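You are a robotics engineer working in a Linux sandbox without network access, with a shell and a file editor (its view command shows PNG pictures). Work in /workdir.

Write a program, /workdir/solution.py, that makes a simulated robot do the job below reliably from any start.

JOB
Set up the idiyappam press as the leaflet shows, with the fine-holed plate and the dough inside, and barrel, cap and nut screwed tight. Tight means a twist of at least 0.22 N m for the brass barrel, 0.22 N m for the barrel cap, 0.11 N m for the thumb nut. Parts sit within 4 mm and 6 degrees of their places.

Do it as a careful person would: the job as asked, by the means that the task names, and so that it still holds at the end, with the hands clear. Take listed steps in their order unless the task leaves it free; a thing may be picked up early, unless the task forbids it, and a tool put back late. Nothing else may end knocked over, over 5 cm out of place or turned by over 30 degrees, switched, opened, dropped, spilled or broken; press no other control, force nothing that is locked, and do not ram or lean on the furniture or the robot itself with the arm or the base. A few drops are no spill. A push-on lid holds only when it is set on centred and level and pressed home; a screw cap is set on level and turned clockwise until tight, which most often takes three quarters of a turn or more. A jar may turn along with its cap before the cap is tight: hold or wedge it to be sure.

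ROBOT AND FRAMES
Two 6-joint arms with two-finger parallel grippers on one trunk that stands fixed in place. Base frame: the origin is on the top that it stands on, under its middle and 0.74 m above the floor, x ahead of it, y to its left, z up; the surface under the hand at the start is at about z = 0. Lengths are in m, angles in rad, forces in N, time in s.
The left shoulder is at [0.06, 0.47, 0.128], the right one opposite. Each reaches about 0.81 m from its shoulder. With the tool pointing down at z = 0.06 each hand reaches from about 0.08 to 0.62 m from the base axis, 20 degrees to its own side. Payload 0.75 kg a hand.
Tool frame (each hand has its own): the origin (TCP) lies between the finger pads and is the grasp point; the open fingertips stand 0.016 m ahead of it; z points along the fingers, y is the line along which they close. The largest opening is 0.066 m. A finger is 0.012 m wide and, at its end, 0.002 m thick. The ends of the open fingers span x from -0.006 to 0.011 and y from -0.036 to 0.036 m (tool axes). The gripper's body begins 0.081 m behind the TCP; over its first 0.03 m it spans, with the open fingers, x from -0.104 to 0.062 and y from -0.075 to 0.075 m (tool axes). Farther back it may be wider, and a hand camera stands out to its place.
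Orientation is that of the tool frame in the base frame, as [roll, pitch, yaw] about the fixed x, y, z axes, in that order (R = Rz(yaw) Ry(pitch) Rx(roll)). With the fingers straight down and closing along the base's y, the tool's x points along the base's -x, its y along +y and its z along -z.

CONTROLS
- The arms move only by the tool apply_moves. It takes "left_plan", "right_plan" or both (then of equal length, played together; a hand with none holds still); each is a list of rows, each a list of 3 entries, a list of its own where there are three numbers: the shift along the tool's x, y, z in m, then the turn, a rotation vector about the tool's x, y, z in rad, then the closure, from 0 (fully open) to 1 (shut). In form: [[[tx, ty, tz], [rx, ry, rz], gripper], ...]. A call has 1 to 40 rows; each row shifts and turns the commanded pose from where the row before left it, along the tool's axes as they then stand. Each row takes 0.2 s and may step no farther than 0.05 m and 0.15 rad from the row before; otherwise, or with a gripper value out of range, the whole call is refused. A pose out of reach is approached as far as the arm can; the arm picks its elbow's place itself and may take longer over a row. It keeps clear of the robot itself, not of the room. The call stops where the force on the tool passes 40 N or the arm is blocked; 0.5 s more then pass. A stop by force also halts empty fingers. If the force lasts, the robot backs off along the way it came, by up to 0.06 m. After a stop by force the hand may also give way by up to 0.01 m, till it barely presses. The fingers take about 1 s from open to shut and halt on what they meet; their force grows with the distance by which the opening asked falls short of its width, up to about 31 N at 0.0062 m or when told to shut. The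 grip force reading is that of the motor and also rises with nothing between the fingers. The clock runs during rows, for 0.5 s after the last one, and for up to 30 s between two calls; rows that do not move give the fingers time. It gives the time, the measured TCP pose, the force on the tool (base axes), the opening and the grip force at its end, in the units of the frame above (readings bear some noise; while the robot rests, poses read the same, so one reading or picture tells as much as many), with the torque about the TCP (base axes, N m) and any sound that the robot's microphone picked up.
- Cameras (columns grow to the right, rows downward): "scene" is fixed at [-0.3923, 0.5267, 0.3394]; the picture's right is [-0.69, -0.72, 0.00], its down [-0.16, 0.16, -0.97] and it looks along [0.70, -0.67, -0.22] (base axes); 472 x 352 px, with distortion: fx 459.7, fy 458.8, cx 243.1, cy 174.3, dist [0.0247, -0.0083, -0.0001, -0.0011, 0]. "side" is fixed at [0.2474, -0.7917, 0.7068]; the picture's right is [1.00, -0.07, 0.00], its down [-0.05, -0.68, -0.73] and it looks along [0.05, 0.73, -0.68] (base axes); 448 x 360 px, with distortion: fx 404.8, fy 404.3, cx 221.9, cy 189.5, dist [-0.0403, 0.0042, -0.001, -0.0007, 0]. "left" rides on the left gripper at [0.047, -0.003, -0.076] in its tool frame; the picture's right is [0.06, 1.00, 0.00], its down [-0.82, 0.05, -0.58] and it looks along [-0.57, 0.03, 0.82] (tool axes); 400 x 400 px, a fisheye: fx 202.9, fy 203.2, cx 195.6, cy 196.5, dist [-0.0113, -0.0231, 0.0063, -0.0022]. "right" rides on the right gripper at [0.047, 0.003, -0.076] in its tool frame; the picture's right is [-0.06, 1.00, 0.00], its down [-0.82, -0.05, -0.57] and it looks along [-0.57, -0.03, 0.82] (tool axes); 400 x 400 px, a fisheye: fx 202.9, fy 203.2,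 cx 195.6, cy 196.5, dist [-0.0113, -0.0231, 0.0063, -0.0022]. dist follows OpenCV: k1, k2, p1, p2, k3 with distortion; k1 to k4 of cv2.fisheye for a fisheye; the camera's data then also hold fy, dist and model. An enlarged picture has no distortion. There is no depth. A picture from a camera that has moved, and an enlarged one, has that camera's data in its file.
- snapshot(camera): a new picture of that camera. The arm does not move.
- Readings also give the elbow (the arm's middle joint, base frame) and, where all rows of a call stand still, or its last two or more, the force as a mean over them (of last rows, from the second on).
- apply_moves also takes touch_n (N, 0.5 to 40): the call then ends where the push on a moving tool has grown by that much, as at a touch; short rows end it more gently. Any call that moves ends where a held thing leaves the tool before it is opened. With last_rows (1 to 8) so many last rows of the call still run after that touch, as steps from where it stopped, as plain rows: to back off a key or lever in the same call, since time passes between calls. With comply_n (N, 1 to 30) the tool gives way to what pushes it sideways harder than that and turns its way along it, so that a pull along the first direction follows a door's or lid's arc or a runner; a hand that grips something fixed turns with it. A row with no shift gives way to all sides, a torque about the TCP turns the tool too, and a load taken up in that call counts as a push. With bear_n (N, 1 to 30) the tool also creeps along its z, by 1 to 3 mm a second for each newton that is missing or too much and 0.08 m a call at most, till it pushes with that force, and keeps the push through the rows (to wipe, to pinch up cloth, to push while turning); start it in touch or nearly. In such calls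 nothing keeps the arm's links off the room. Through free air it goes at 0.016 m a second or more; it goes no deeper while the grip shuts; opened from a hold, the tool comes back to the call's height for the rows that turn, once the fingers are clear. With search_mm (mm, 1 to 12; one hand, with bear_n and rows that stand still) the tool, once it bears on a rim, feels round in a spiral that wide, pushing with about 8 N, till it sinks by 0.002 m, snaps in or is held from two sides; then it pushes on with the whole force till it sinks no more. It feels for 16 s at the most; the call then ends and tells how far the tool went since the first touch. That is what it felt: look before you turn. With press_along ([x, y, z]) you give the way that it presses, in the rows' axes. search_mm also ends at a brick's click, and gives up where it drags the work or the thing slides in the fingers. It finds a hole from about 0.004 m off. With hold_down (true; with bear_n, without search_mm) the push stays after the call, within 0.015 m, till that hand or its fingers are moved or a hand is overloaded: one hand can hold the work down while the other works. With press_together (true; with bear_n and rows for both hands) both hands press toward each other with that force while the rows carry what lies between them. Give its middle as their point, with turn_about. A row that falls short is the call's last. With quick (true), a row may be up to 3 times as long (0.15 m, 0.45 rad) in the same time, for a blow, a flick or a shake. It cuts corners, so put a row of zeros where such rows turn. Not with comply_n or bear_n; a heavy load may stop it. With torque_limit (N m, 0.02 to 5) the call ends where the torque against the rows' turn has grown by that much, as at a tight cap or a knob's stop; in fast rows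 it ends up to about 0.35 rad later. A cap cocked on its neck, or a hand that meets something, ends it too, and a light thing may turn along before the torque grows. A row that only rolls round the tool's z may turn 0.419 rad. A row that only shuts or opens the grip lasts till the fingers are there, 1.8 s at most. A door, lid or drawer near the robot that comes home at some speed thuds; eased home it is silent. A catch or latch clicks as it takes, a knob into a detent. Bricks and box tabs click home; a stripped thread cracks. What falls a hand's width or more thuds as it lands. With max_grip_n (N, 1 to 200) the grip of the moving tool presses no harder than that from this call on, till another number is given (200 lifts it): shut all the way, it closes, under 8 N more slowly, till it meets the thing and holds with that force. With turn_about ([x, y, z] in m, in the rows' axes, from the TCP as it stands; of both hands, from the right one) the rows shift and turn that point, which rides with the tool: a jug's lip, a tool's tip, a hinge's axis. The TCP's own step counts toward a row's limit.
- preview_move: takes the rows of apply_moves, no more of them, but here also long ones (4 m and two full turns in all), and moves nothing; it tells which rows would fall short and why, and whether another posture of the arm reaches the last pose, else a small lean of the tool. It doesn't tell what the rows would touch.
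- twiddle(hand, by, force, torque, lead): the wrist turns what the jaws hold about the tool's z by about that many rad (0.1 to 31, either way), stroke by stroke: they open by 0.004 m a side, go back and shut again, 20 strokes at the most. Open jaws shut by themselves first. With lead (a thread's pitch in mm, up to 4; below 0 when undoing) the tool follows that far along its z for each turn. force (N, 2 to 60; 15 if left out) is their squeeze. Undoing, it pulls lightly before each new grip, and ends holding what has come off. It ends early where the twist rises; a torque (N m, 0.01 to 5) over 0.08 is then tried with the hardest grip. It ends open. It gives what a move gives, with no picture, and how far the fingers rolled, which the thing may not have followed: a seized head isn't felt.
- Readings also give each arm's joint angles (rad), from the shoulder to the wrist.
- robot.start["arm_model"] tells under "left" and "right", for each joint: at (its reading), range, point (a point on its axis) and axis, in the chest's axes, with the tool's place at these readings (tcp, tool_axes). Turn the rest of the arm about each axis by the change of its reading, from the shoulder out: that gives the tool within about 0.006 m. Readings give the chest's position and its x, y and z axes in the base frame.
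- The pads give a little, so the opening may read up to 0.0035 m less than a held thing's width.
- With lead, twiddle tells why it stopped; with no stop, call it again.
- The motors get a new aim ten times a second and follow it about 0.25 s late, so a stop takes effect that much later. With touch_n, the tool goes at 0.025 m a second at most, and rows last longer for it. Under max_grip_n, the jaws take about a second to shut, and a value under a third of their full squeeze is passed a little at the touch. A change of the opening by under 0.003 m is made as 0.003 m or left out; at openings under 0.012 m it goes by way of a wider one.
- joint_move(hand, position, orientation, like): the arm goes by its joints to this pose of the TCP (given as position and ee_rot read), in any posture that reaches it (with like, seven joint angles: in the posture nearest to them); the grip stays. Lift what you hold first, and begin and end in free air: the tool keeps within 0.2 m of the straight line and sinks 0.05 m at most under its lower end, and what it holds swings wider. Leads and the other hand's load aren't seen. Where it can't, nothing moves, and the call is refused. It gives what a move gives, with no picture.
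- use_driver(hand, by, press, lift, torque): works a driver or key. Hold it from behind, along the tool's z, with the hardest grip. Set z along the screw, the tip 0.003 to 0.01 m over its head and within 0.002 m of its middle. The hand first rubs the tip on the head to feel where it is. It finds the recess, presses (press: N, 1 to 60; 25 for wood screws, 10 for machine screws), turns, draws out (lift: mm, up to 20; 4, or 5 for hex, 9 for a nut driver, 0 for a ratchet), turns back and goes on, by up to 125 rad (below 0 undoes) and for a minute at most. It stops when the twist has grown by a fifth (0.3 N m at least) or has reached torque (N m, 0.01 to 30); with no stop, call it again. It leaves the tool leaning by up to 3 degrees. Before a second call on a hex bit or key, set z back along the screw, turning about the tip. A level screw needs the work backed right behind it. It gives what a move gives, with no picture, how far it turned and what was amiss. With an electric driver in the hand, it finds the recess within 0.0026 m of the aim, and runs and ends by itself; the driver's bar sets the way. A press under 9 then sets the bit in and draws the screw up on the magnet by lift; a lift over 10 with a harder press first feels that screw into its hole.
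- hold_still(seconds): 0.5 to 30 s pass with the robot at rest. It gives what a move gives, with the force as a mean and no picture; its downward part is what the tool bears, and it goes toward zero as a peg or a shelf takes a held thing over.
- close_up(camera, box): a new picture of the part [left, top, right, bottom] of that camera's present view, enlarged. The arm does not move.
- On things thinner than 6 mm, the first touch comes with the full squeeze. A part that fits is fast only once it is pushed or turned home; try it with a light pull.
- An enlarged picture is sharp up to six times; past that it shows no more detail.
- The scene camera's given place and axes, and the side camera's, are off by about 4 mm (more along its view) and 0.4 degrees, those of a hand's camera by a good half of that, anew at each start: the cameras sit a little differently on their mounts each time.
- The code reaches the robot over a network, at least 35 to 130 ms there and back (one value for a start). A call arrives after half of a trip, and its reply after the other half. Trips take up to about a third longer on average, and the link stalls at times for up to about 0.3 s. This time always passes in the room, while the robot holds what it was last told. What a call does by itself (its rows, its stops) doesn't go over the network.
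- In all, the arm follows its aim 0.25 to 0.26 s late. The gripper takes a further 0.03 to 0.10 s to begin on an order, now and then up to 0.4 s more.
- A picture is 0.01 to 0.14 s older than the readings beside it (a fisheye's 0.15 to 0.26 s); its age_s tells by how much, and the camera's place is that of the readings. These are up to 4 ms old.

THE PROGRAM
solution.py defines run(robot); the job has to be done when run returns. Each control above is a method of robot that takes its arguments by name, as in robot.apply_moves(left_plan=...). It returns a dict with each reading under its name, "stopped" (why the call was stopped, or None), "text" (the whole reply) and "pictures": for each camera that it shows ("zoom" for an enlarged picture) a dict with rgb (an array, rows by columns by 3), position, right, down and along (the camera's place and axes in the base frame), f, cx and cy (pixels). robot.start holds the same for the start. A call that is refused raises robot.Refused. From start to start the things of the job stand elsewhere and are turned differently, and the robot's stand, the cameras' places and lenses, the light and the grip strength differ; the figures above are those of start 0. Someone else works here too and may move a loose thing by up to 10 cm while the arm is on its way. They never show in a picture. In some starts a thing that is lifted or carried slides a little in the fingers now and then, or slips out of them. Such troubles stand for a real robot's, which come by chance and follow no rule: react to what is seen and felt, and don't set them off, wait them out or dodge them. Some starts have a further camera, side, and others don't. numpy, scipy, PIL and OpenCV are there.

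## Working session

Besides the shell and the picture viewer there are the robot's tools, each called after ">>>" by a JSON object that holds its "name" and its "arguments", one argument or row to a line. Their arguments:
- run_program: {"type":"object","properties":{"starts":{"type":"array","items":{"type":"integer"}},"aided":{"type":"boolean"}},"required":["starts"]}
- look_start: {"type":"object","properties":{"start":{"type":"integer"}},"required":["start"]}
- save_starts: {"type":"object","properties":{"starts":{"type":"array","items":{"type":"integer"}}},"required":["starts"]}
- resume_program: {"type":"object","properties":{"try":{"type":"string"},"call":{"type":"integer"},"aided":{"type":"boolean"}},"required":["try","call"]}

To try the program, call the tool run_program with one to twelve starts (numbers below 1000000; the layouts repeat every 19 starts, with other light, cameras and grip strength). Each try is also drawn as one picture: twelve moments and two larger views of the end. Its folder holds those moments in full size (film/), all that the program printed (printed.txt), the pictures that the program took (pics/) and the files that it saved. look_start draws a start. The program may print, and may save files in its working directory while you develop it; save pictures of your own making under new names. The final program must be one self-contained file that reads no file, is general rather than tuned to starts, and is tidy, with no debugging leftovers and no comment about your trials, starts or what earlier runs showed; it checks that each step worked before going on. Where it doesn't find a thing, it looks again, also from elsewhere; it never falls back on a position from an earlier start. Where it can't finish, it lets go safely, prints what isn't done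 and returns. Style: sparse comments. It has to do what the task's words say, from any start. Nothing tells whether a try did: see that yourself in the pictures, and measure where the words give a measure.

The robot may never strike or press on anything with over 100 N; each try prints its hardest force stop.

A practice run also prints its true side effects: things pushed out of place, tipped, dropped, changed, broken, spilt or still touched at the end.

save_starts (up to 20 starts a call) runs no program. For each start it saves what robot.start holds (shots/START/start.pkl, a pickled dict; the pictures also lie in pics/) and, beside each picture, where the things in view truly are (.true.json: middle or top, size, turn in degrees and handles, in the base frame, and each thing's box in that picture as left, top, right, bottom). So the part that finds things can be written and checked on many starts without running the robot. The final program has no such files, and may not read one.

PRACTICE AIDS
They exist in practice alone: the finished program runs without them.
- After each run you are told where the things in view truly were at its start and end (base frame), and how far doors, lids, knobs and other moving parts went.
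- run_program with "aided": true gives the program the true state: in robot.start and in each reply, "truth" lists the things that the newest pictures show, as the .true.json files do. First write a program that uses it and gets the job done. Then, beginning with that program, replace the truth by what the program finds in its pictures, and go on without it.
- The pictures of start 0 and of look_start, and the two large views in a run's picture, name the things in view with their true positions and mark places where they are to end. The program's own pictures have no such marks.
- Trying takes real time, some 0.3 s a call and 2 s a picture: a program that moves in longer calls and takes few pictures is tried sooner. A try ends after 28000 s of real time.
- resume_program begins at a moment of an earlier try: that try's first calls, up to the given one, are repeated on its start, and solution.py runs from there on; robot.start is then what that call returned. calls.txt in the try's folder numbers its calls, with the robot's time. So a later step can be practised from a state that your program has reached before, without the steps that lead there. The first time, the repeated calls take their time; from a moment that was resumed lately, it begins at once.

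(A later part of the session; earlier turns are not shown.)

```bash
cd /workdir && cat src/j_job.py
```

```text
# ---------------------------------------------------------------- handling

IN_HAND = [0.003, 0.001, 0.003, 0.015, 0.1, 0.05]
AT_SEAT = [0.002, 0.002, 0.002, 0.01, 0.01, 0.2]
ASKEW = [0.003, 0.003, 0.004, 0.06, 0.06, 0.2]
SEEN = 0.55


class Handling(Cell):
    """Taking parts up and putting them down."""

    def top(self):
        return max(part.T[2, 3] + part.length for part in (self.kit.stand, *self.fitted))

    def is_over_press(self, T):
        return apart(T, self.kit.stand.T) < 0.04 and T[2, 3] > 0.04

    def look_at(self, arm, thing, spread=NEAR_BY):
        """Corrects the thing's pose from a close-up; tells whether it was seen."""
        view = arm.close_up(apply(thing.T, thing.shape.points), 0.012)
        fit = best_fit([view], thing.shape, thing.T, spread, self.hiders(thing))
        if fit.quality > SEEN:
            thing.T = fit.T if thing.period else matched(thing, fit.T, thing.T)
        return fit.quality > SEEN

    def look_in_hand(self, arm):
        part, shape = arm.load, arm.load.shape
        if part is self.kit.dough:
            part.T = part.T @ spin(heading(arm.tool[:3, 1] @ part.T[:3, :3]) - np.pi / 2)
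            shape = Shape((DOUGH, np.diag([1, min((arm.width + MM) / part.width, 1), 1, 1])))
        view = arm.close_up(apply(part.T, shape.points), 0.008)
        fit = best_fit([view], shape, part.T, IN_HAND, axes=view.tool[:3, :3])
        if fit.quality > SEEN:
            part.T, arm.in_hand = fit.T, inverse(view.tool) @ fit.T
        return fit.quality > SEEN

    def approach(self, arm, part, G, away, opening):
        """Brings the open hand to the grip G, looking at the part on the way."""
        arm.open_to(opening)
        self.travel(arm, backed(part.T @ G, away))
        for distance in (0.4 * away, 0, 0):
            if not self.look_at(arm, part):
                raise Trouble(f"the {part.name} is not where it was")
            miss = norm(gap(part.T @ G, arm.tool)[:3])
            if distance or miss > 0.005:
                arm.slide(backed(part.T @ G, distance), rest=2)
            elif miss > 1.2 * MM:
                arm.settle(part.T @ G, 1.2 * MM)

    def close_on(self, arm, part):
        arm.shut(part.squeeze)
        if not part.fills(arm.width):
            raise Trouble(f"the {part.name} is not between the fingers")

    def pick(self, arm, part, G):
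        on_press = self.is_over_press(part.T)
        self.park(self.other(arm))
        self.approach(arm, part, G, part.away if on_press else APPROACH, part.opening)
        self.close_on(arm, part)
        arm.in_hand = inverse(arm.tool) @ part.T
        arm.in_hand[1, 3] -= apply(arm.in_hand, part.height * UP)[1]
        arm.load, arm.taken_from = part, None if on_press else (part.T, G)
        lift = max(self.top() + 0.012 - part.T[2, 3], 0.015) if on_press else LIFT
        arm.slide(shifted(arm.tool, lift * UP), rest=2)
        self.look_in_hand(arm)

    def let_go(self, arm, away=APPROACH):
        part, arm.load, arm.in_hand = arm.load, None, None
        arm.open_to(part.opening, rest=1)
        arm.slide(backed(arm.tool, away), rest=2)

    def put_down(self, arm, T, G):
        part = arm.load
        goal = T @ G @ arm.in_hand
        goal = pose(T[:3, 3], swing(goal[:3, 2], T[:3, 2]) @ goal[:3, :3])
        self.travel(arm, arm.holding(shifted(goal, LIFT * UP)))
        self.look_in_hand(arm)
        goal = matched(part, goal, part.T)
        arm.slide(arm.holding(shifted(goal, -MM * UP)), step=0.008, rest=2, free=False)
        self.let_go(arm)
        part.T = goal
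        self.look_at(arm, part)

    def set_aside(self, arm):
        """Puts the load back where it was, or on a free spot."""
        part, room = arm.load, self.room(arm)
        if self.is_over_press(part.T):
            arm.slide(shifted(arm.tool, max(self.top() + 0.012 - part.T[2, 3], 0) * UP), step=0.005)
        G = inverse(arm.in_hand)
        rest = min(part.rests, key=lambda rest: abs(lean(rest) - lean(part.T)))
        spots = [(T, G) for T in free_places(part, rest, room, around(8))]
        for place in [arm.taken_from] * bool(arm.taken_from) + spots:
            q = arm.reach(place[0] @ place[1])
            if arm.load and q is not None and room.gap(q, part.opening) > 2 * MM:
                with contextlib.suppress(Trouble):
                    return self.put_down(arm, *place)
            if arm.load and not part.fills(arm.width):
                return None
        raise Trouble(f"there is no place to put the {part.name} down")

    def free_hands(self):
        """Empties both hands without dropping anything and draws them back."""
        for arm in self.arms:
            if arm.load and arm.load.fills(arm.width):
                self.set_aside(arm)
            arm.load = arm.in_hand = None
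            if self.kit.stand.T is not None and self.room(arm).gap(arm.q, arm.width) < 0.012:
                arm.open_to(arm.width + 0.02, rest=1)
                for away in (0.025, 0.02, 0.02):
                    with contextlib.suppress(Trouble):
                        arm.slide(backed(arm.tool, away))
            arm.open_to(OPENING)


# ---------------------------------------------------------------- the job

STROKE = 5.2
SQUARE_TOP, PLAY = 0.014, 9 * DEG  # of the plunger's square, above the handle's seat and each way in its hole
LOOKS = np.array([(45, 28, 0), (25, 25, 35), (10, 20, 50), (20, 20, 0), (0, 0, 0)]) * MM


class Job(Handling):
    def __init__(self, robot):
        super().__init__(robot)
        self.to_do, self.tight = list(self.kit.parts), []

    def upright_arm(self, T, slack):
        """The arm that works best pointing straight down over the stand at T, or None."""
        costs = {}
        for arm in self.arms:
            R = rot_z(heading(T[:3, 3] - arm.shoulder)) @ DOWN
            qs = [arm.reach(pose(T[:3, 3] + z * UP, R), slack) for z in (0.12, 0.265)]
            if all(q is not None for q in qs):
                costs[arm] = strain(qs[1])
        return min(costs, key=costs.get, default=None)

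    def turner(self):
        arm = self.upright_arm(self.kit.stand.T, 0.2)
        if arm is None:
            raise Trouble("no hand reaches over the press")
        return arm

    def place_stand(self):
        """Shifts the stand, as little as will do, if no hand can screw the parts on where it is."""
        stand = self.kit.stand
        if self.fitted or self.upright_arm(stand.T, 0.8):
            return
        rooms = [self.room(arm, stand, alone=True) for arm in self.arms]
        here = holds(stand, stand.T, rooms, slant=stand.slant)
        options = []
        for shift in np.mgrid[-0.16:0.161:0.008, -0.16:0.161:0.008, 0:1].reshape(3, -1).T:
            T = shifted(stand.T, shift)
            if norm(shift) < 0.16 and self.upright_arm(T, 1.3):
                space = rooms[0].load_gap(stand.shape, T)
                options += [(20 * norm(shift) + 3 * np.exp(-space / 0.01) + cost, arm, G, T)
                            for (arm, _), (cost, G) in here.items()
                            if space > 0.006 and arm.reach(T @ G) is not None]
        if not options:
            raise Trouble("there is no place for the stand within reach")
        _, arm, G, T = min(options, key=lambda option: option[0])
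        self.pick(arm, stand, G)
        self.put_down(arm, T, G)
        if self.upright_arm(stand.T, 0.5) is None:
            raise Trouble("the stand is still out of reach")

    def seat(self, part):
        """The part's pose on the press.

        The handle is to end square to a leg and out of the way of the hand that holds the stem. It goes on a
        quarter turn from there.
        """
        kit, host = self.kit, part.host
        middle = np.r_[apply(host.T, host.length * UP)[:2], host.T[2, 3] + part.seat - host.seat]
        if part is not kit.handle:
            return pose(middle)
        room = self.room(self.other(self.turner()), part, kit.plunger, alone=True)
        way = heading((kit.cap.T @ stem_hold(room, kit.cap.T))[:, 2])
        return pose(middle, rot_z(way - wrap(way + np.pi / 2 - heading(kit.stand.T[:, 0]), np.pi / 3)))

    def fetch(self, part):
        """Gets the part into a hand, held so that it can be put on."""
        rooms = [self.room(arm, part, alone=True) for arm in self.arms]
        T = shifted(self.seat(part), (part.drop(part.grip(0, 0)) + 0.003) * UP)
        goals = holds(part, T, rooms, 0.3, part.away, self.top() + 0.012 - T[2, 3], part.slant)
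        for _ in range(5):
            away = part.away if self.is_over_press(part.T) else APPROACH
            arm, G, stop = next_hop(part, {key: cost for key, (cost, _) in goals.items()}, rooms, away)
            self.pick(arm, part, G)
            if stop is None:
                return arm
            self.put_down(arm, *stop)
        raise Trouble(f"no good grip was found on the {part.name}")

    def look_at_press(self, arm, part):
        """Corrects the poses of the press and of the part's host."""
        stand, before = self.kit.stand, self.kit.stand.T
        if not self.look_at(arm, stand):
            raise Trouble("the stand is not where it was")
        stand.T, now = before, stand.T
        self.move_press(now)
        if part.host is not stand:
            self.look_at(arm, part.host, AT_SEAT)

    def hover(self, arm, part):
        """The best turn of the part on its seat, and a tool pose beside the press from which to see both."""
        room, seat, options = self.room(arm), self.seat(part), []
        for turn in around(2 if part is self.kit.handle else 24):
            tool = arm.holding(seat @ spin(turn))
            above = shifted(tool, (self.top() + 0.012 - seat[2, 3]) * UP)
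            for (rank, (ahead, beside, back)), side in itertools.product(enumerate(LOOKS), (-1, 1)):
                look = shifted(backed(above, back), above[:3, :2] @ [-ahead, side * beside] * [1, 1, 0])
                qs = [arm.reach(T, 0.2) for T in (tool, above, look)]
                if all(q is not None for q in qs) and np.ptp(qs, axis=0).max() < 1:
                    clear = min(room.hand_gap(T, arm.width) for T in (above, look))
                    cost = sum(map(strain, qs)) + 0.1 * abs(qs[0][5]) + 3 * np.exp(-clear / 0.006) + 0.6 * rank
                    options.append((cost, (seat @ spin(turn))[:3, :3], look))
        if not options:
            raise Trouble(f"the {arm.side} hand cannot bring the {part.name} over the press")
        return min(options, key=lambda option: option[0])[1:]

    def lower(self, arm, T):
        """Lowers the load to T in short stages; tells whether it went down freely."""
        part = arm.load
        drop = part.T[2, 3] - T[2, 3]
        for height in np.linspace(drop, 0, int(abs(drop) / 0.007) + 2)[1:]:
            arm.slide(arm.holding(shifted(T, height * UP)), step=0.002, rest=1, free=False)
            if part.T[2, 3] - T[2, 3] - height > 4.5 * MM:
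                return False
        return True

    def insert(self, arm, part, T):
        """Lowers the part to its seat T.

        The handle is turned on the way till it has found the square, and back to the middle of its play.
        """
        if part is self.kit.handle:
            feeling = shifted(T, (SQUARE_TOP - 0.005) * UP)
            if not self.lower(arm, feeling):
                return False
            way = np.copysign(1, arm.sign * arm.q[5])
            turns = way * np.r_[np.linspace(0, np.pi / 2 + PLAY, 28), np.pi / 2 + PLAY * np.array([1, 0.6, 0.3, 0])]
            arm.trace([arm.holding(feeling @ spin(a)) for a in turns], free=False)
            T = T @ spin(turns[-1])
        return self.lower(arm, shifted(T, part.drop(inverse(arm.in_hand)) * UP))

    def is_seated(self, arm, part, rise):
        """Looks whether the part sits level at its place, that far above its seat."""
        self.look_at_press(arm, part)
        if not self.look_at(arm, part, ASKEW):
            return False
        high = part.T[2, 3] - part.host.T[2, 3] - (part.seat + rise - part.host.seat)
        return abs(high) < 3 * MM and apart(part.T, self.kit.stand.T) < 4 * MM and lean(part.T) < 3 * DEG

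    def put_on(self, arm, part):
        for aside in [(0, 0, 0), (0, 0, 0), *(MM * rot_z(a)[0] for a in around(3))]:
            R, look = self.hover(arm, part)
            self.travel(arm, look)
            self.look_in_hand(arm)
            self.look_at_press(arm, part)
            T = pose(self.seat(part)[:3, 3] + aside, R)
            above = shifted(T, (self.top() + 0.007 - T[2, 3]) * UP)
            arm.slide(arm.holding(above), rest=1)
            if not self.look_in_hand(arm):
                raise Trouble(f"the {part.name} is not seen between the fingers")
            arm.settle(arm.holding(above), 0.7 * MM)
            if self.insert(arm, part, T):
                T = pose(T[:3, 3] + part.rise * UP, rot_z(heading(part.T[:, 0])))
                self.let_go(arm, part.away)
                part.T = T
                if not self.is_seated(arm, part, part.rise):
                    raise Trouble(f"the {part.name} does not sit at its place")
                return
            arm.slide(shifted(arm.tool, (above[2, 3] - part.T[2, 3]) * UP), step=0.004)
        raise Trouble(f"the {part.name} does not go down to its place")

    def take_from_above(self, arm, part, wrist):
        """Sets the open fingers round a part on the press, with the wrist rolled that far."""
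        if not self.is_over_press(arm.tool) or lean(arm.tool) < np.pi - 0.1:
            level = rot_z(heading(part.T[:3, 3] - arm.shoulder) - wrist)
            part.T = pose(part.T[:3, 3], level)
            self.approach(arm, part, part.grip(0, 0), part.away, part.opening)
        arm.roll(wrist - arm.sign * arm.q[5], 0.41)
        if not self.look_at(arm, part, AT_SEAT):
            raise Trouble(f"the {part.name} is not seen on the press")
        part.T = pose(part.T[:3, 3], rot_z(heading(-arm.tool[:, 0])))
        arm.settle(part.T @ part.grip(0, 0), 0.8 * MM)
        arm.relax()

    def stroke(self, arm, part, angle, limit):
        """Turns the part clockwise with one grip; gives how far, and whether the twist reached the limit."""
        self.take_from_above(arm, part, -np.sign(angle) * STROKE / 2)
        self.close_on(arm, part)
        start = arm.q[5]
        push = 0.008 if part is not self.kit.nut and angle > 0 else 0
        stopped = arm.roll(angle, 0.14, part.pitch, push, torque_limit=limit)
        tight, turned = stopped and "torque" in str(arm.reply["stopped"]), arm.sign * (arm.q[5] - start)
        arm.relax()
        arm.open_to(part.opening)
        return turned, tight

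    def screw(self, arm, part):
        """Turns the part down till the twist asked for, with some to spare, is met at once by a second stroke."""
        was_tight = False
        for _ in range(int(part.rise / part.pitch * 2 * np.pi / STROKE) + 7):
            turned, tight = self.stroke(arm, part, STROKE, 1.4 * part.torque)
            room_left = part.T[2, 3] - part.host.T[2, 3] - (part.seat - part.host.seat)
            part.T = shifted(part.T, -np.clip(turned * part.pitch / (2 * np.pi), 0, max(room_left, 0)) * UP)
            if was_tight and tight and turned < 0.7:
                return
            was_tight = tight
        raise Trouble(f"the {part.name} does not get tight")

    def tighten(self, part):
        """Screws a part down. For the nut, the other hand keeps the plunger from turning along."""
        kit, arm = self.kit, self.turner()
        helper = self.other(arm)
        if part is kit.nut:
            if not self.is_over_press(arm.tool):
                self.park(arm)
            G = stem_hold(self.room(helper, kit.plunger, alone=True), kit.cap.T)
            self.approach(helper, kit.cap, G, APPROACH, kit.plunger.opening)
            helper.relax()
            self.close_on(helper, kit.plunger)
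        else:
            self.park(helper)
        self.screw(arm, part)
        arm.slide(backed(arm.tool, part.away), rest=2)
        if part is kit.nut:
            helper.open_to(kit.plunger.opening, rest=1)
            helper.slide(backed(helper.tool, APPROACH))
            self.park(helper)
        if not self.is_seated(arm, part, 0):
            self.stroke(arm, part, -STROKE, 2 * part.torque)
            raise Trouble(f"the {part.name} has jammed on its thread")

    def set_handle(self):
        """Turns nut, handle and plunger as one, till the handle lies square to a leg as in the leaflet."""
        kit, arm = self.kit, self.turner()
        for _ in range(4):
            if not self.is_over_press(arm.tool):
                self.take_from_above(arm, kit.nut, 0)
                arm.slide(backed(arm.tool, kit.nut.away), rest=2)
            self.look_at_press(arm, kit.nut)
            if not self.look_at(arm, kit.handle):
                raise Trouble("the handle is not seen on the press")
            off = wrap(heading(kit.handle.T[:, 0]) - heading(kit.stand.T[:, 0]), np.pi / 3)
            if abs(off) < 2.5 * DEG:
                return
            self.take_from_above(arm, kit.nut, np.clip(arm.sign * arm.q[5], -2, 2))
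            self.close_on(arm, kit.nut)
            arm.roll(off, 0.04)
            arm.open_to(kit.nut.opening, rest=1)
            arm.slide(backed(arm.tool, kit.nut.away), rest=2)
            kit.handle.T = kit.handle.T @ spin(-off)
        raise Trouble("the handle does not stay as in the leaflet")

    def mount(self, part):
        if part not in self.fitted:
            self.place_stand()
            if part.T is None:
                raise Trouble(f"the {part.name} is not to be seen")
            self.put_on(self.fetch(part), part)
            self.fitted.append(part)
        if part.torque and part not in self.tight:
            self.tighten(part)
            self.tight.append(part)
        if part is self.kit.nut:
            self.set_handle()

    def recover(self, part):
        """Frees the hands and looks at everything again, first of all for the part on the press."""
        at_press = part not in self.fitted and part.T is not None and apart(part.T, self.kit.stand.T) < 0.06
        self.free_hands()
        self.take_stock()
        if at_press:
            seat, on_table = self.seat(part), part.T
            part.T = None
            arm = self.face(part.centre(seat))
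            for rise in (part.rise, part.rise + 0.008, part.rise + 0.016):
                part.T = shifted(seat, rise * UP)
                if self.look_at(arm, part, ASKEW):
                    if self.is_seated(arm, part, part.rise):
                        self.fitted.append(part)
                    return
            part.T = on_table

    def work(self):
        """Mounts the parts in their order. After a trouble it looks at everything again and goes on from there."""
        troubles, tries = (Trouble, self.robot.Refused), 0
        while self.to_do and tries < 5:
            try:
                if tries or not self.calibrated:
                    self.recover(self.to_do[0])
                self.mount(self.to_do[0])
                self.to_do.pop(0)
                tries = 0
            except troubles as trouble:
                print(f"Trouble: {trouble}.")
                tries += 1
        with contextlib.suppress(*troubles):
            self.free_hands()
        for arm in self.arms:
            with contextlib.suppress(*troubles):
                self.park(arm)


def run(robot):
    job = Job(robot)
    job.work()
    print("Not done: " + ", ".join(part.name for part in job.to_do) + "." if job.to_do else "The press is set up.")
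```

```bash
cd /workdir && cat src/d_view.py src/g_find.py
```

```text
# ---------------------------------------------------------------- pictures

# Convex pieces of the finger on the +y side, y counted from its pad.
FINGER = [np.array(piece) * MM for piece in (
    [(8.5, 0, 16), (-1.3, 0, 16), (8.5, 2, 16), (-1.3, 2, 16), (19.5, 6, -37), (19.5, 25, -37), (-27, 7, -55)],
    [(22, 7, -40), (26, 7, -50), (26, 32, -50), (24, 32, -60), (24, 7, -60), (20, 32, -37), (-27, 7, -55),
     (-13, 6, -71), (10, 32, -71)])]
FINGERTIP = np.array([(-10.6, 2.46, -10), (-1.29, -0.15, 15.62), (8.52, -0.06, 15.87), (8.37, 1.53, 16.29),
                      (13.7, 12.9, -10)])
FINE = (3, 2, 1.4, 1, 0.8)
WIDE = (12, 8, 5, *FINE)


class View:
    """A hand camera's picture, with the arm's joint angles and opening at that time."""

    def __init__(self, picture, arm):
        self.rgb, self.arm, self.q, self.width = picture["rgb"], arm, arm.q, arm.width
        self.size = np.array(self.rgb.shape[1::-1])
        self.focal = np.array([picture["f"], picture.get("fy", picture["f"])])
        self.middle = np.array([picture["cx"], picture["cy"]])
        self.fisheye = np.array(picture["dist"]) if picture.get("model") == "fisheye" else None
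        lab = cv2.cvtColor(self.rgb.astype(np.float32) / 255, cv2.COLOR_RGB2Lab)
        self.lab = cv2.GaussianBlur(lab, (0, 0), 0.7)
        self.gx, self.gy = cv2.Scharr(self.lab, -1, 1, 0) / 32, cv2.Scharr(self.lab, -1, 0, 1) / 32
        self.place()
        hue, saturation, value = cv2.split(cv2.cvtColor(self.rgb.astype(np.float32) / 255, cv2.COLOR_RGB2HSV))
        warm = (saturation > 0.45) & (value > 0.1) & (hue > 5) & (hue < 65)
        light = self.lab[..., 0]
        table = np.percentile(light[self.free], 40) if self.free.any() else 0
        nearby = cv2.medianBlur(light.astype(np.uint8), min(int(self.focal[0] / 4) * 2 + 1, 255))
        self.colours = {"brass": warm & (hue > 30), "wood": warm & (hue <= 30), "warm": warm,
                        "pale": (light > table + 14) & (saturation < 0.3),
                        "bright": (light > np.maximum(nearby + 4, table + 9)) & (saturation < 0.3)}

    def place(self):
        """Sets the camera's pose and the mask of usable pixels from the arm's present calibration."""
        self.tool = self.arm.tool_at(self.q)
        self.T = self.tool @ self.arm.mount
        self.eye = self.T[:3, 3]
        free = np.ones(self.rgb.shape[:2], np.uint8)
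        for piece, side in itertools.product(FINGER, (-1, 1)):
            corners = (piece + [0, self.width / 2, 0]) * [1, side, 1]
            uv = self.project(apply(self.tool, corners))
            cv2.fillConvexPoly(free, cv2.convexHull(np.clip(uv, -3e4, 3e4).astype(np.int32)), 0)
        free = cv2.erode(free, np.ones((3, 3), np.uint8), iterations=int(2 + self.focal[0] / 100))
        self.free = free > 0
        if self.fisheye is not None:
            rows, columns = np.indices(free.shape)
            self.free &= (np.hypot(columns - self.middle[0], rows - self.middle[1]) < 205) & (rows < 340)

    def project(self, P):
        P = (P - self.eye) @ self.T[:3, :3]
        if self.fisheye is None:
            return P[:, :2] / np.maximum(P[:, 2:], MM) * self.focal + self.middle
        r = np.hypot(P[:, 0], P[:, 1]) + 1e-12
        angle = np.minimum(np.arctan2(r, P[:, 2]), 1.5)
        bent = angle * np.polyval(np.r_[self.fisheye[::-1], 1], angle ** 2)
        return P[:, :2] * (bent / r)[:, None] * self.focal + self.middle

    def rays(self, uv):
        xy = (uv - self.middle) / self.focal
        if self.fisheye is not None:
            xy = cv2.fisheye.undistortPoints(xy[None], np.eye(3), self.fisheye)[0]
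        return unit(np.c_[xy, np.ones(len(xy))]) @ self.T[:3, :3].T

    def at_height(self, uv, z):
        rays = self.rays(np.reshape(uv, (-1, 2)))
        return self.eye + rays * (z - self.eye[2]) / np.minimum(rays[:, 2:], -1e-3)

    def sample(self, mask, uv):
        inside = ((uv > 3) & (uv < self.size - 4)).all(1)
        u, v = np.where(inside[:, None], uv, 0).round().astype(int).T
        return inside & mask[v, u]

    def edges_near(self, P, tangents, reach):
        """For each point, the offsets and strengths of the picture's edges that run along its tangent."""
        uv = self.project(P)
        along = unit(self.project(P + tangents * 1e-4) - uv)
        across = along[:, ::-1] * [1, -1]
        d = np.arange(-reach, reach + 0.1, 0.5)
        gx = gy = 0
        for k in (-1.2, 0, 1.2):
            where = (uv[:, None] + d[:, None] * across[:, None] + k * along[:, None]).astype(np.float32)
            gx = gx + cv2.remap(self.gx, where, None, cv2.INTER_CUBIC) / 3
            gy = gy + cv2.remap(self.gy, where, None, cv2.INTER_CUBIC) / 3
        slope, stray = (norm(gx * e[:, 0, None, None] + gy * e[:, 1, None, None], axis=2) for e in (across, along))
        a, b, c = slope[:, :-2], slope[:, 1:-1], slope[:, 2:]
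        peak = np.where((b > a) & (b >= c) & (b > 2 * stray[:, 1:-1]), b, 0)
        offset = d[1:-1] + 0.25 * (a - c) / np.minimum(a - 2 * b + c, -1e-6)
        best = np.argsort(-peak, 1)[:, :4]
        peak = np.take_along_axis(peak, best, 1)
        return uv, across, np.take_along_axis(offset, best, 1), peak ** 2 / (peak ** 2 + 4)

    def visible_edges(self, shape, T, hiders):
        step = 5 * norm(apply(T, shape.middle) - self.eye) / self.focal[0]
        X, tangents, normals, weights = shape.edges(apply(inverse(T), self.eye), step)
        P = apply(T, X + 0.15 * MM * normals)
        seen = self.sample(self.free, self.project(P))
        for other, S in [(shape, T), *hiders]:
            seen[seen] = other.hit(S, P[seen], self.eye - P[seen]) > 1
        return X[seen], tangents[seen], weights[seen]


class Fit:
    """Moves a shape till its edges lie on those in the views.

    spread is how far it may stray from the guess, in shifts and turns along the given axes.
    """

    def __init__(self, views, shape, guess, spread, hiders=(), blurs=FINE, axes=np.eye(3)):
        self.T, self.quality = guess, 0.0
        root = np.kron(np.eye(2), axes) / spread
        prior = root @ root.T
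        for blur in blurs:
            found = [edges for edges in (self.edges(view, shape, hiders, blur) for view in views) if edges]
            if not found:
                self.quality = 0.0
                return
            J, weights, offsets, strengths = (np.concatenate(column) for column in zip(*found))
            step, back = np.zeros(6), gap(guess, self.T)
            for _ in range(8):
                vote = strengths * np.exp(-0.5 * ((offsets - (J @ step)[:, None]) / blur) ** 2)
                total = vote.sum(1)
                trust = weights * total / (total + 0.15)
                weighted = J * trust[:, None] / blur ** 2
                self.information = J.T @ weighted
                wanted = (vote * offsets).sum(1) / (total + 1e-9)
                step = np.linalg.solve(self.information + prior, weighted.T @ wanted + prior @ back)
            self.T, self.quality = nudge(self.T, step), trust.sum() / weights.sum()

    def edges(self, view, shape, hiders, blur):
        """How the shape's visible edge points move across the picture with its pose, and the edges near them."""
        X, tangents, weights = view.visible_edges(shape, self.T, hiders)
        if len(X) < 6:
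            return None
        P = apply(self.T, X)
        uv, across, offsets, strengths = view.edges_near(P, tangents @ self.T[:3, :3].T, int(2.5 * blur + 2))
        G = np.stack([((view.project(P + e * 1e-5) - uv) * across).sum(1) / 1e-5 for e in np.eye(3)], 1)
        return np.c_[G, np.cross(P - self.T[:3, 3], G)], weights, offsets, strengths


def best_fit(views, shape, guess, spread, hiders=(), axes=np.eye(3), good=0.7):
    """Fits from the guess and from poses round it, till one fit is good."""
    steps = np.kron(np.eye(2), axes) * spread
    loosest = [steps[:, i] for i in np.argsort(-norm(steps, axis=0) * ([1] * 3 + [shape.radius] * 2 + [0]))[:3]]
    tries = [(0, FINE), (0, WIDE[2:]), (0, WIDE)] + [(k * d, WIDE[1:]) for d in loosest for k in (-0.6, 0.6)]
    best = None
    for step, blurs in tries:
        fit = Fit(views, shape, nudge(guess, step + np.zeros(6)), spread, hiders, blurs, axes)
        if best is None or fit.quality > best.quality:
            best = fit
        if best.quality > good:
            break
    return best


# ---------------------------------------------------------------- finding things

ON_TABLE = [0.01, 0.01, 0.0001, 0.002, 0.002, 0.3]
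NEAR_BY = [0.008, 0.008, 0.003, 0.015, 0.015, 0.3]
ROUGHLY = [0.02, 0.02, 0.02, 0.1, 0.1, 0.3]


def overlap(view, thing, T):
    """How well the thing at T covers its colour in the view (None if out of sight), and a better T."""
    pieces = [view.project(apply(T, P)) for P in thing.patch.pieces]
    uv, middle = np.concatenate(pieces), apply(T, thing.patch.middle)
    if view.sample(view.free, uv).mean() < 0.55:
        return None, T
    pad = int(0.012 * view.focal[0] / norm(middle - view.eye)) + 1
    low, high = np.clip(uv.min(0) - pad, 0, None).astype(int), np.clip(uv.max(0) + pad, 0, view.size).astype(int)
    window = np.s_[low[1]:high[1], low[0]:high[0]]
    free = view.free[window]
    drawn = np.zeros(free.shape, np.uint8)
    for piece in pieces:
        cv2.fillConvexPoly(drawn, cv2.convexHull(np.clip((piece - low) * 8, -3e4, 3e4).astype(np.int32)), 1, shift=3)
    seen = view.colours[thing.colour][window] & free & (cv2.dilate(drawn, np.ones((2 * pad + 1,) * 2)) > 0)
    drawn = (drawn > 0) & free
    if not seen.any() or not drawn.any():
        return 0.0, T
    step = (np.argwhere(seen).mean(0) - np.argwhere(drawn).mean(0))[::-1]
    shift = view.at_height(view.project(middle[None]) + step, middle[2])[0] - middle
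    return (seen & drawn).sum() / (seen | drawn).sum(), shifted(T, shift)


def match(views, thing, T):
    scores = [s for s in (overlap(view, thing, T)[0] for view in views) if s is not None]
    return sum(scores) / (len(scores) + 0.2)


def turned(thing, T, angle):
    middle = pose(thing.centre(T))
    return middle @ spin(angle) @ inverse(middle) @ T


def matched(thing, T, like):
    """T turned about its own axis, as far as the thing's symmetry allows, to be most like another pose."""
    turn = heading(like[:3, 0] @ T[:3, :3])
    return T @ spin(turn - wrap(turn, thing.period) if thing.period else turn)


def is_round(thing, T):
    return not thing.period and abs(T[2, 2]) > 0.99


def align(view, thing, T):
    """T shifted and turned on the table to cover the thing's colour."""
    for angle in (0.2, 0.1, 0.05):
        options = [T] if is_round(thing, T) else [turned(thing, T, a) for a in (0, -angle, angle)]
        T = max((overlap(view, thing, S) for S in options), key=lambda result: result[0] or 0)[1]
    return T


def blobs(view, colour):
    """Middles and areas of the patches of a colour; thin ones are left out of the bright."""
    mask = (view.colours[colour] & view.free).astype(np.uint8)
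    kernel = np.ones((1 + 2 * int(view.focal[0] / 100),) * 2, np.uint8)
    mask = cv2.morphologyEx(mask, cv2.MORPH_OPEN if colour == "bright" else cv2.MORPH_CLOSE, kernel)
    _, _, stats, middles = cv2.connectedComponentsWithStats(mask)
    return [(uv, area) for uv, area in zip(middles[1:], stats[1:, 4]) if area > 25]


def guesses(view, thing, allowed):
    for (uv, area), rest in itertools.product(blobs(view, thing.colour), thing.rests):
        middle = apply(rest, thing.patch.middle)
        spot = view.at_height(uv, middle[2])[0]
        extent = np.sqrt(area) * norm(spot - view.eye) / view.focal[0]
        if allowed(spot) and 0.35 < extent / thing.patch.radius < 3:
            period = thing.period if thing.period and rest[2, 2] > 0.99 else 2 * np.pi
            angles = [0] if is_round(thing, rest) else np.arange(0, period - 0.01, 0.45)
            options = [pose(spot) @ spin(a) @ pose(-middle) @ rest for a in angles]
            scored = sorted(((overlap(view, thing, T)[0] or 0, i) for i, T in enumerate(options)), reverse=True)
            yield from (align(view, thing, options[i]) for score, i in scored[:2] if score > 0.25)


def alike(thing, A, B):
    turn = abs(wrap(heading(A[:, 0]) - heading(B[:, 0]), thing.period or 2 * np.pi))
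    return norm(A[:3, 3] - B[:3, 3]) < 0.008 and A[:3, 2] @ B[:3, 2] > 0.95 and (turn < 0.3 or is_round(thing, A))


def candidates(views, thing, allowed, hiders=(), spread=ON_TABLE):
    """The likeliest poses of the thing, best first, each with a score of colour and edges."""
    scored = [(match(views, thing, T), T) for view in views for T in guesses(view, thing, allowed)]
    distinct = []
    for score, T in sorted(scored, key=lambda item: -item[0]):
        if score > 0.25 and len(distinct) < 5 and not any(alike(thing, T, S) for S in distinct):
            distinct.append(T)
    found = []
    for T in distinct:
        near = sorted(views, key=lambda view: -(overlap(view, thing, T)[0] or 0))[:4]
        blurs = WIDE[4 - min(int(near[0].focal[0] / 100), 4):]
        fit = Fit(near, thing.shape, T, spread, hiders, blurs)
        found.append(((match(views, thing, fit.T) + fit.quality) / 2, fit.T))
    return sorted(found, key=lambda item: 0.05 * lean(item[1]) - item[0])


def find_leaflet(views, leaflet):
    """The pose at which the sheet is pale and what lies round its lower part is not, or None."""
    face = [(x, 0, z) for x in np.linspace(-0.195, 0.195, 7) for z in (0.015, 0.06, 0.14)]
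    sides = [(x, 0, z) for x in (-0.235, 0.235) for z in (0.01, 0.03, 0.06, 0.09)]
    front = [(x, -0.115, 0) for x in np.linspace(-0.2, 0.2, 7)]
    points = np.r_[apply(SHEET[1], face + sides), front]
    sign = np.r_[np.ones(len(face)), np.full(len(sides) + len(front), -1.4)]
    places = [pose((x, y, 0), rot_z(a)) for x in np.arange(0.36, 0.85, 0.018) for y in np.arange(-0.45, 0.45, 0.025)
              for a in np.arange(-2.0, -1.1, 0.08)]
    P, seen, pale = np.concatenate([apply(T, points) for T in places]), 0.3, 0
    for view in views:
        uv = view.project(P)
        free = view.sample(view.free, uv)
        seen, pale = seen + free, pale + free * (view.sample(view.colours["pale"], uv) - 0.5)
    scores = (pale / seen).reshape(len(places), -1) @ sign / len(sign)
    if scores.max() > 0.2:
        return Fit(views, leaflet.shape, places[scores.argmax()], ON_TABLE, blurs=(5, 3, 2, 1)).T
    return None


def hole_count(view, T):
    """How many separate holes show in the face of a plate at T."""
    x, y = np.mgrid[-0.02:0.02:160j, -0.02:0.02:160j]
    top = 8 * MM if T[:3, 2] @ (view.eye - T[:3, 3]) > 0 else 0
    uv = view.project(apply(T, np.c_[x.ravel(), y.ravel(), np.full(x.size, top)]))
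    face = cv2.remap(view.lab[..., 0], uv.reshape(160, 160, 2).astype(np.float32), None, cv2.INTER_LINEAR)
    ground = cv2.morphologyEx(face, cv2.MORPH_CLOSE, np.ones((15, 15)))
    dark = (face < 0.86 * ground) & (np.hypot(x, y) < 0.02)
    areas = cv2.connectedComponentsWithStats(dark.astype(np.uint8))[2][1:, 4]
    return int(((areas > 6) & (areas < 150)).sum())


def calibrate_mount(arm):
    """Finds where the camera sits on the hand from the open fingertips."""
    tips = Shape(*(Wire((FINGERTIP + [0, arm.width / 2 / MM, 0]) * [1, side, 1]) for side in (-1, 1)))
    view = arm.close_up(apply(arm.tool, tips.points), 0.006)
    view.free[:] = True
    spread = [0.003] * 3 + [0.002] * 3
    fits = [Fit([view], tips, arm.tool @ pose((x, y, 0)), spread, blurs=WIDE)
            for x, y in itertools.product((-0.003, 0, 0.003), repeat=2)]
    best = max(fits, key=lambda fit: fit.quality)
    if best.quality > 0.6:
        arm.mount = arm.seen_mount = inverse(best.T) @ view.T


def most_unlike(postures, count):
    """So many of the postures, as unlike each other as may be, in the order of the wrist's roll."""
    scaled = np.reshape(postures, (-1, 6)) * [2, 2, 2, 1.5, 1.5, 0.5]
    chosen = [0][:len(postures)]
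    while len(chosen) < min(count, len(postures)):
        chosen.append(np.min([norm(scaled - scaled[i], axis=1) for i in chosen], 0).argmax())
    return sorted((postures[i] for i in chosen), key=lambda q: q[5])


def calibrate_joints(arms, sights, stand):
    """Fits the arms' joint offsets to sights (view, fit) of the stand; gives its pose and each sight's miss."""
    spread = np.tile([0.02, 0.006, 0.006, 0.045, 0.02, 0.05] + [0.0004] * 3 + [0.003] * 3, len(arms))
    floor = np.diag([0.0003 ** 2] * 3 + [0.002 ** 2] * 3)
    weights = [np.linalg.inv(np.linalg.cholesky(4 * np.linalg.inv(fit.information + np.eye(6)) + floor))
               for _, fit in sights]
    seen = [inverse(view.T) @ fit.T for view, fit in sights]

    def settle(x):
        for arm, y in zip(arms, x[3:].reshape(-1, 12)):
            arm.offsets, arm.mount = y[:6], nudge(arm.seen_mount, y[6:])
        T = pose((x[0], x[1], 0), rot_z(x[2]))
        return T, [gap(view.arm.tool_at(view.q) @ view.arm.mount @ S, T) for (view, _), S in zip(sights, seen)]

    def residuals(x):
        return np.concatenate([W @ miss for W, miss in zip(weights, settle(x)[1])] + [x[3:] / spread])

    start = np.r_[stand[:2, 3], heading(stand[:, 0]), np.concatenate([np.r_[a.offsets, np.zeros(6)] for a in arms])]
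    T, misses = settle(least_squares(residuals, start, loss="soft_l1", x_scale=0.01).x)
    for arm in arms:
        arm.read(arm.reply)
    return T, norm(np.array(misses)[:, :3], axis=1)
```

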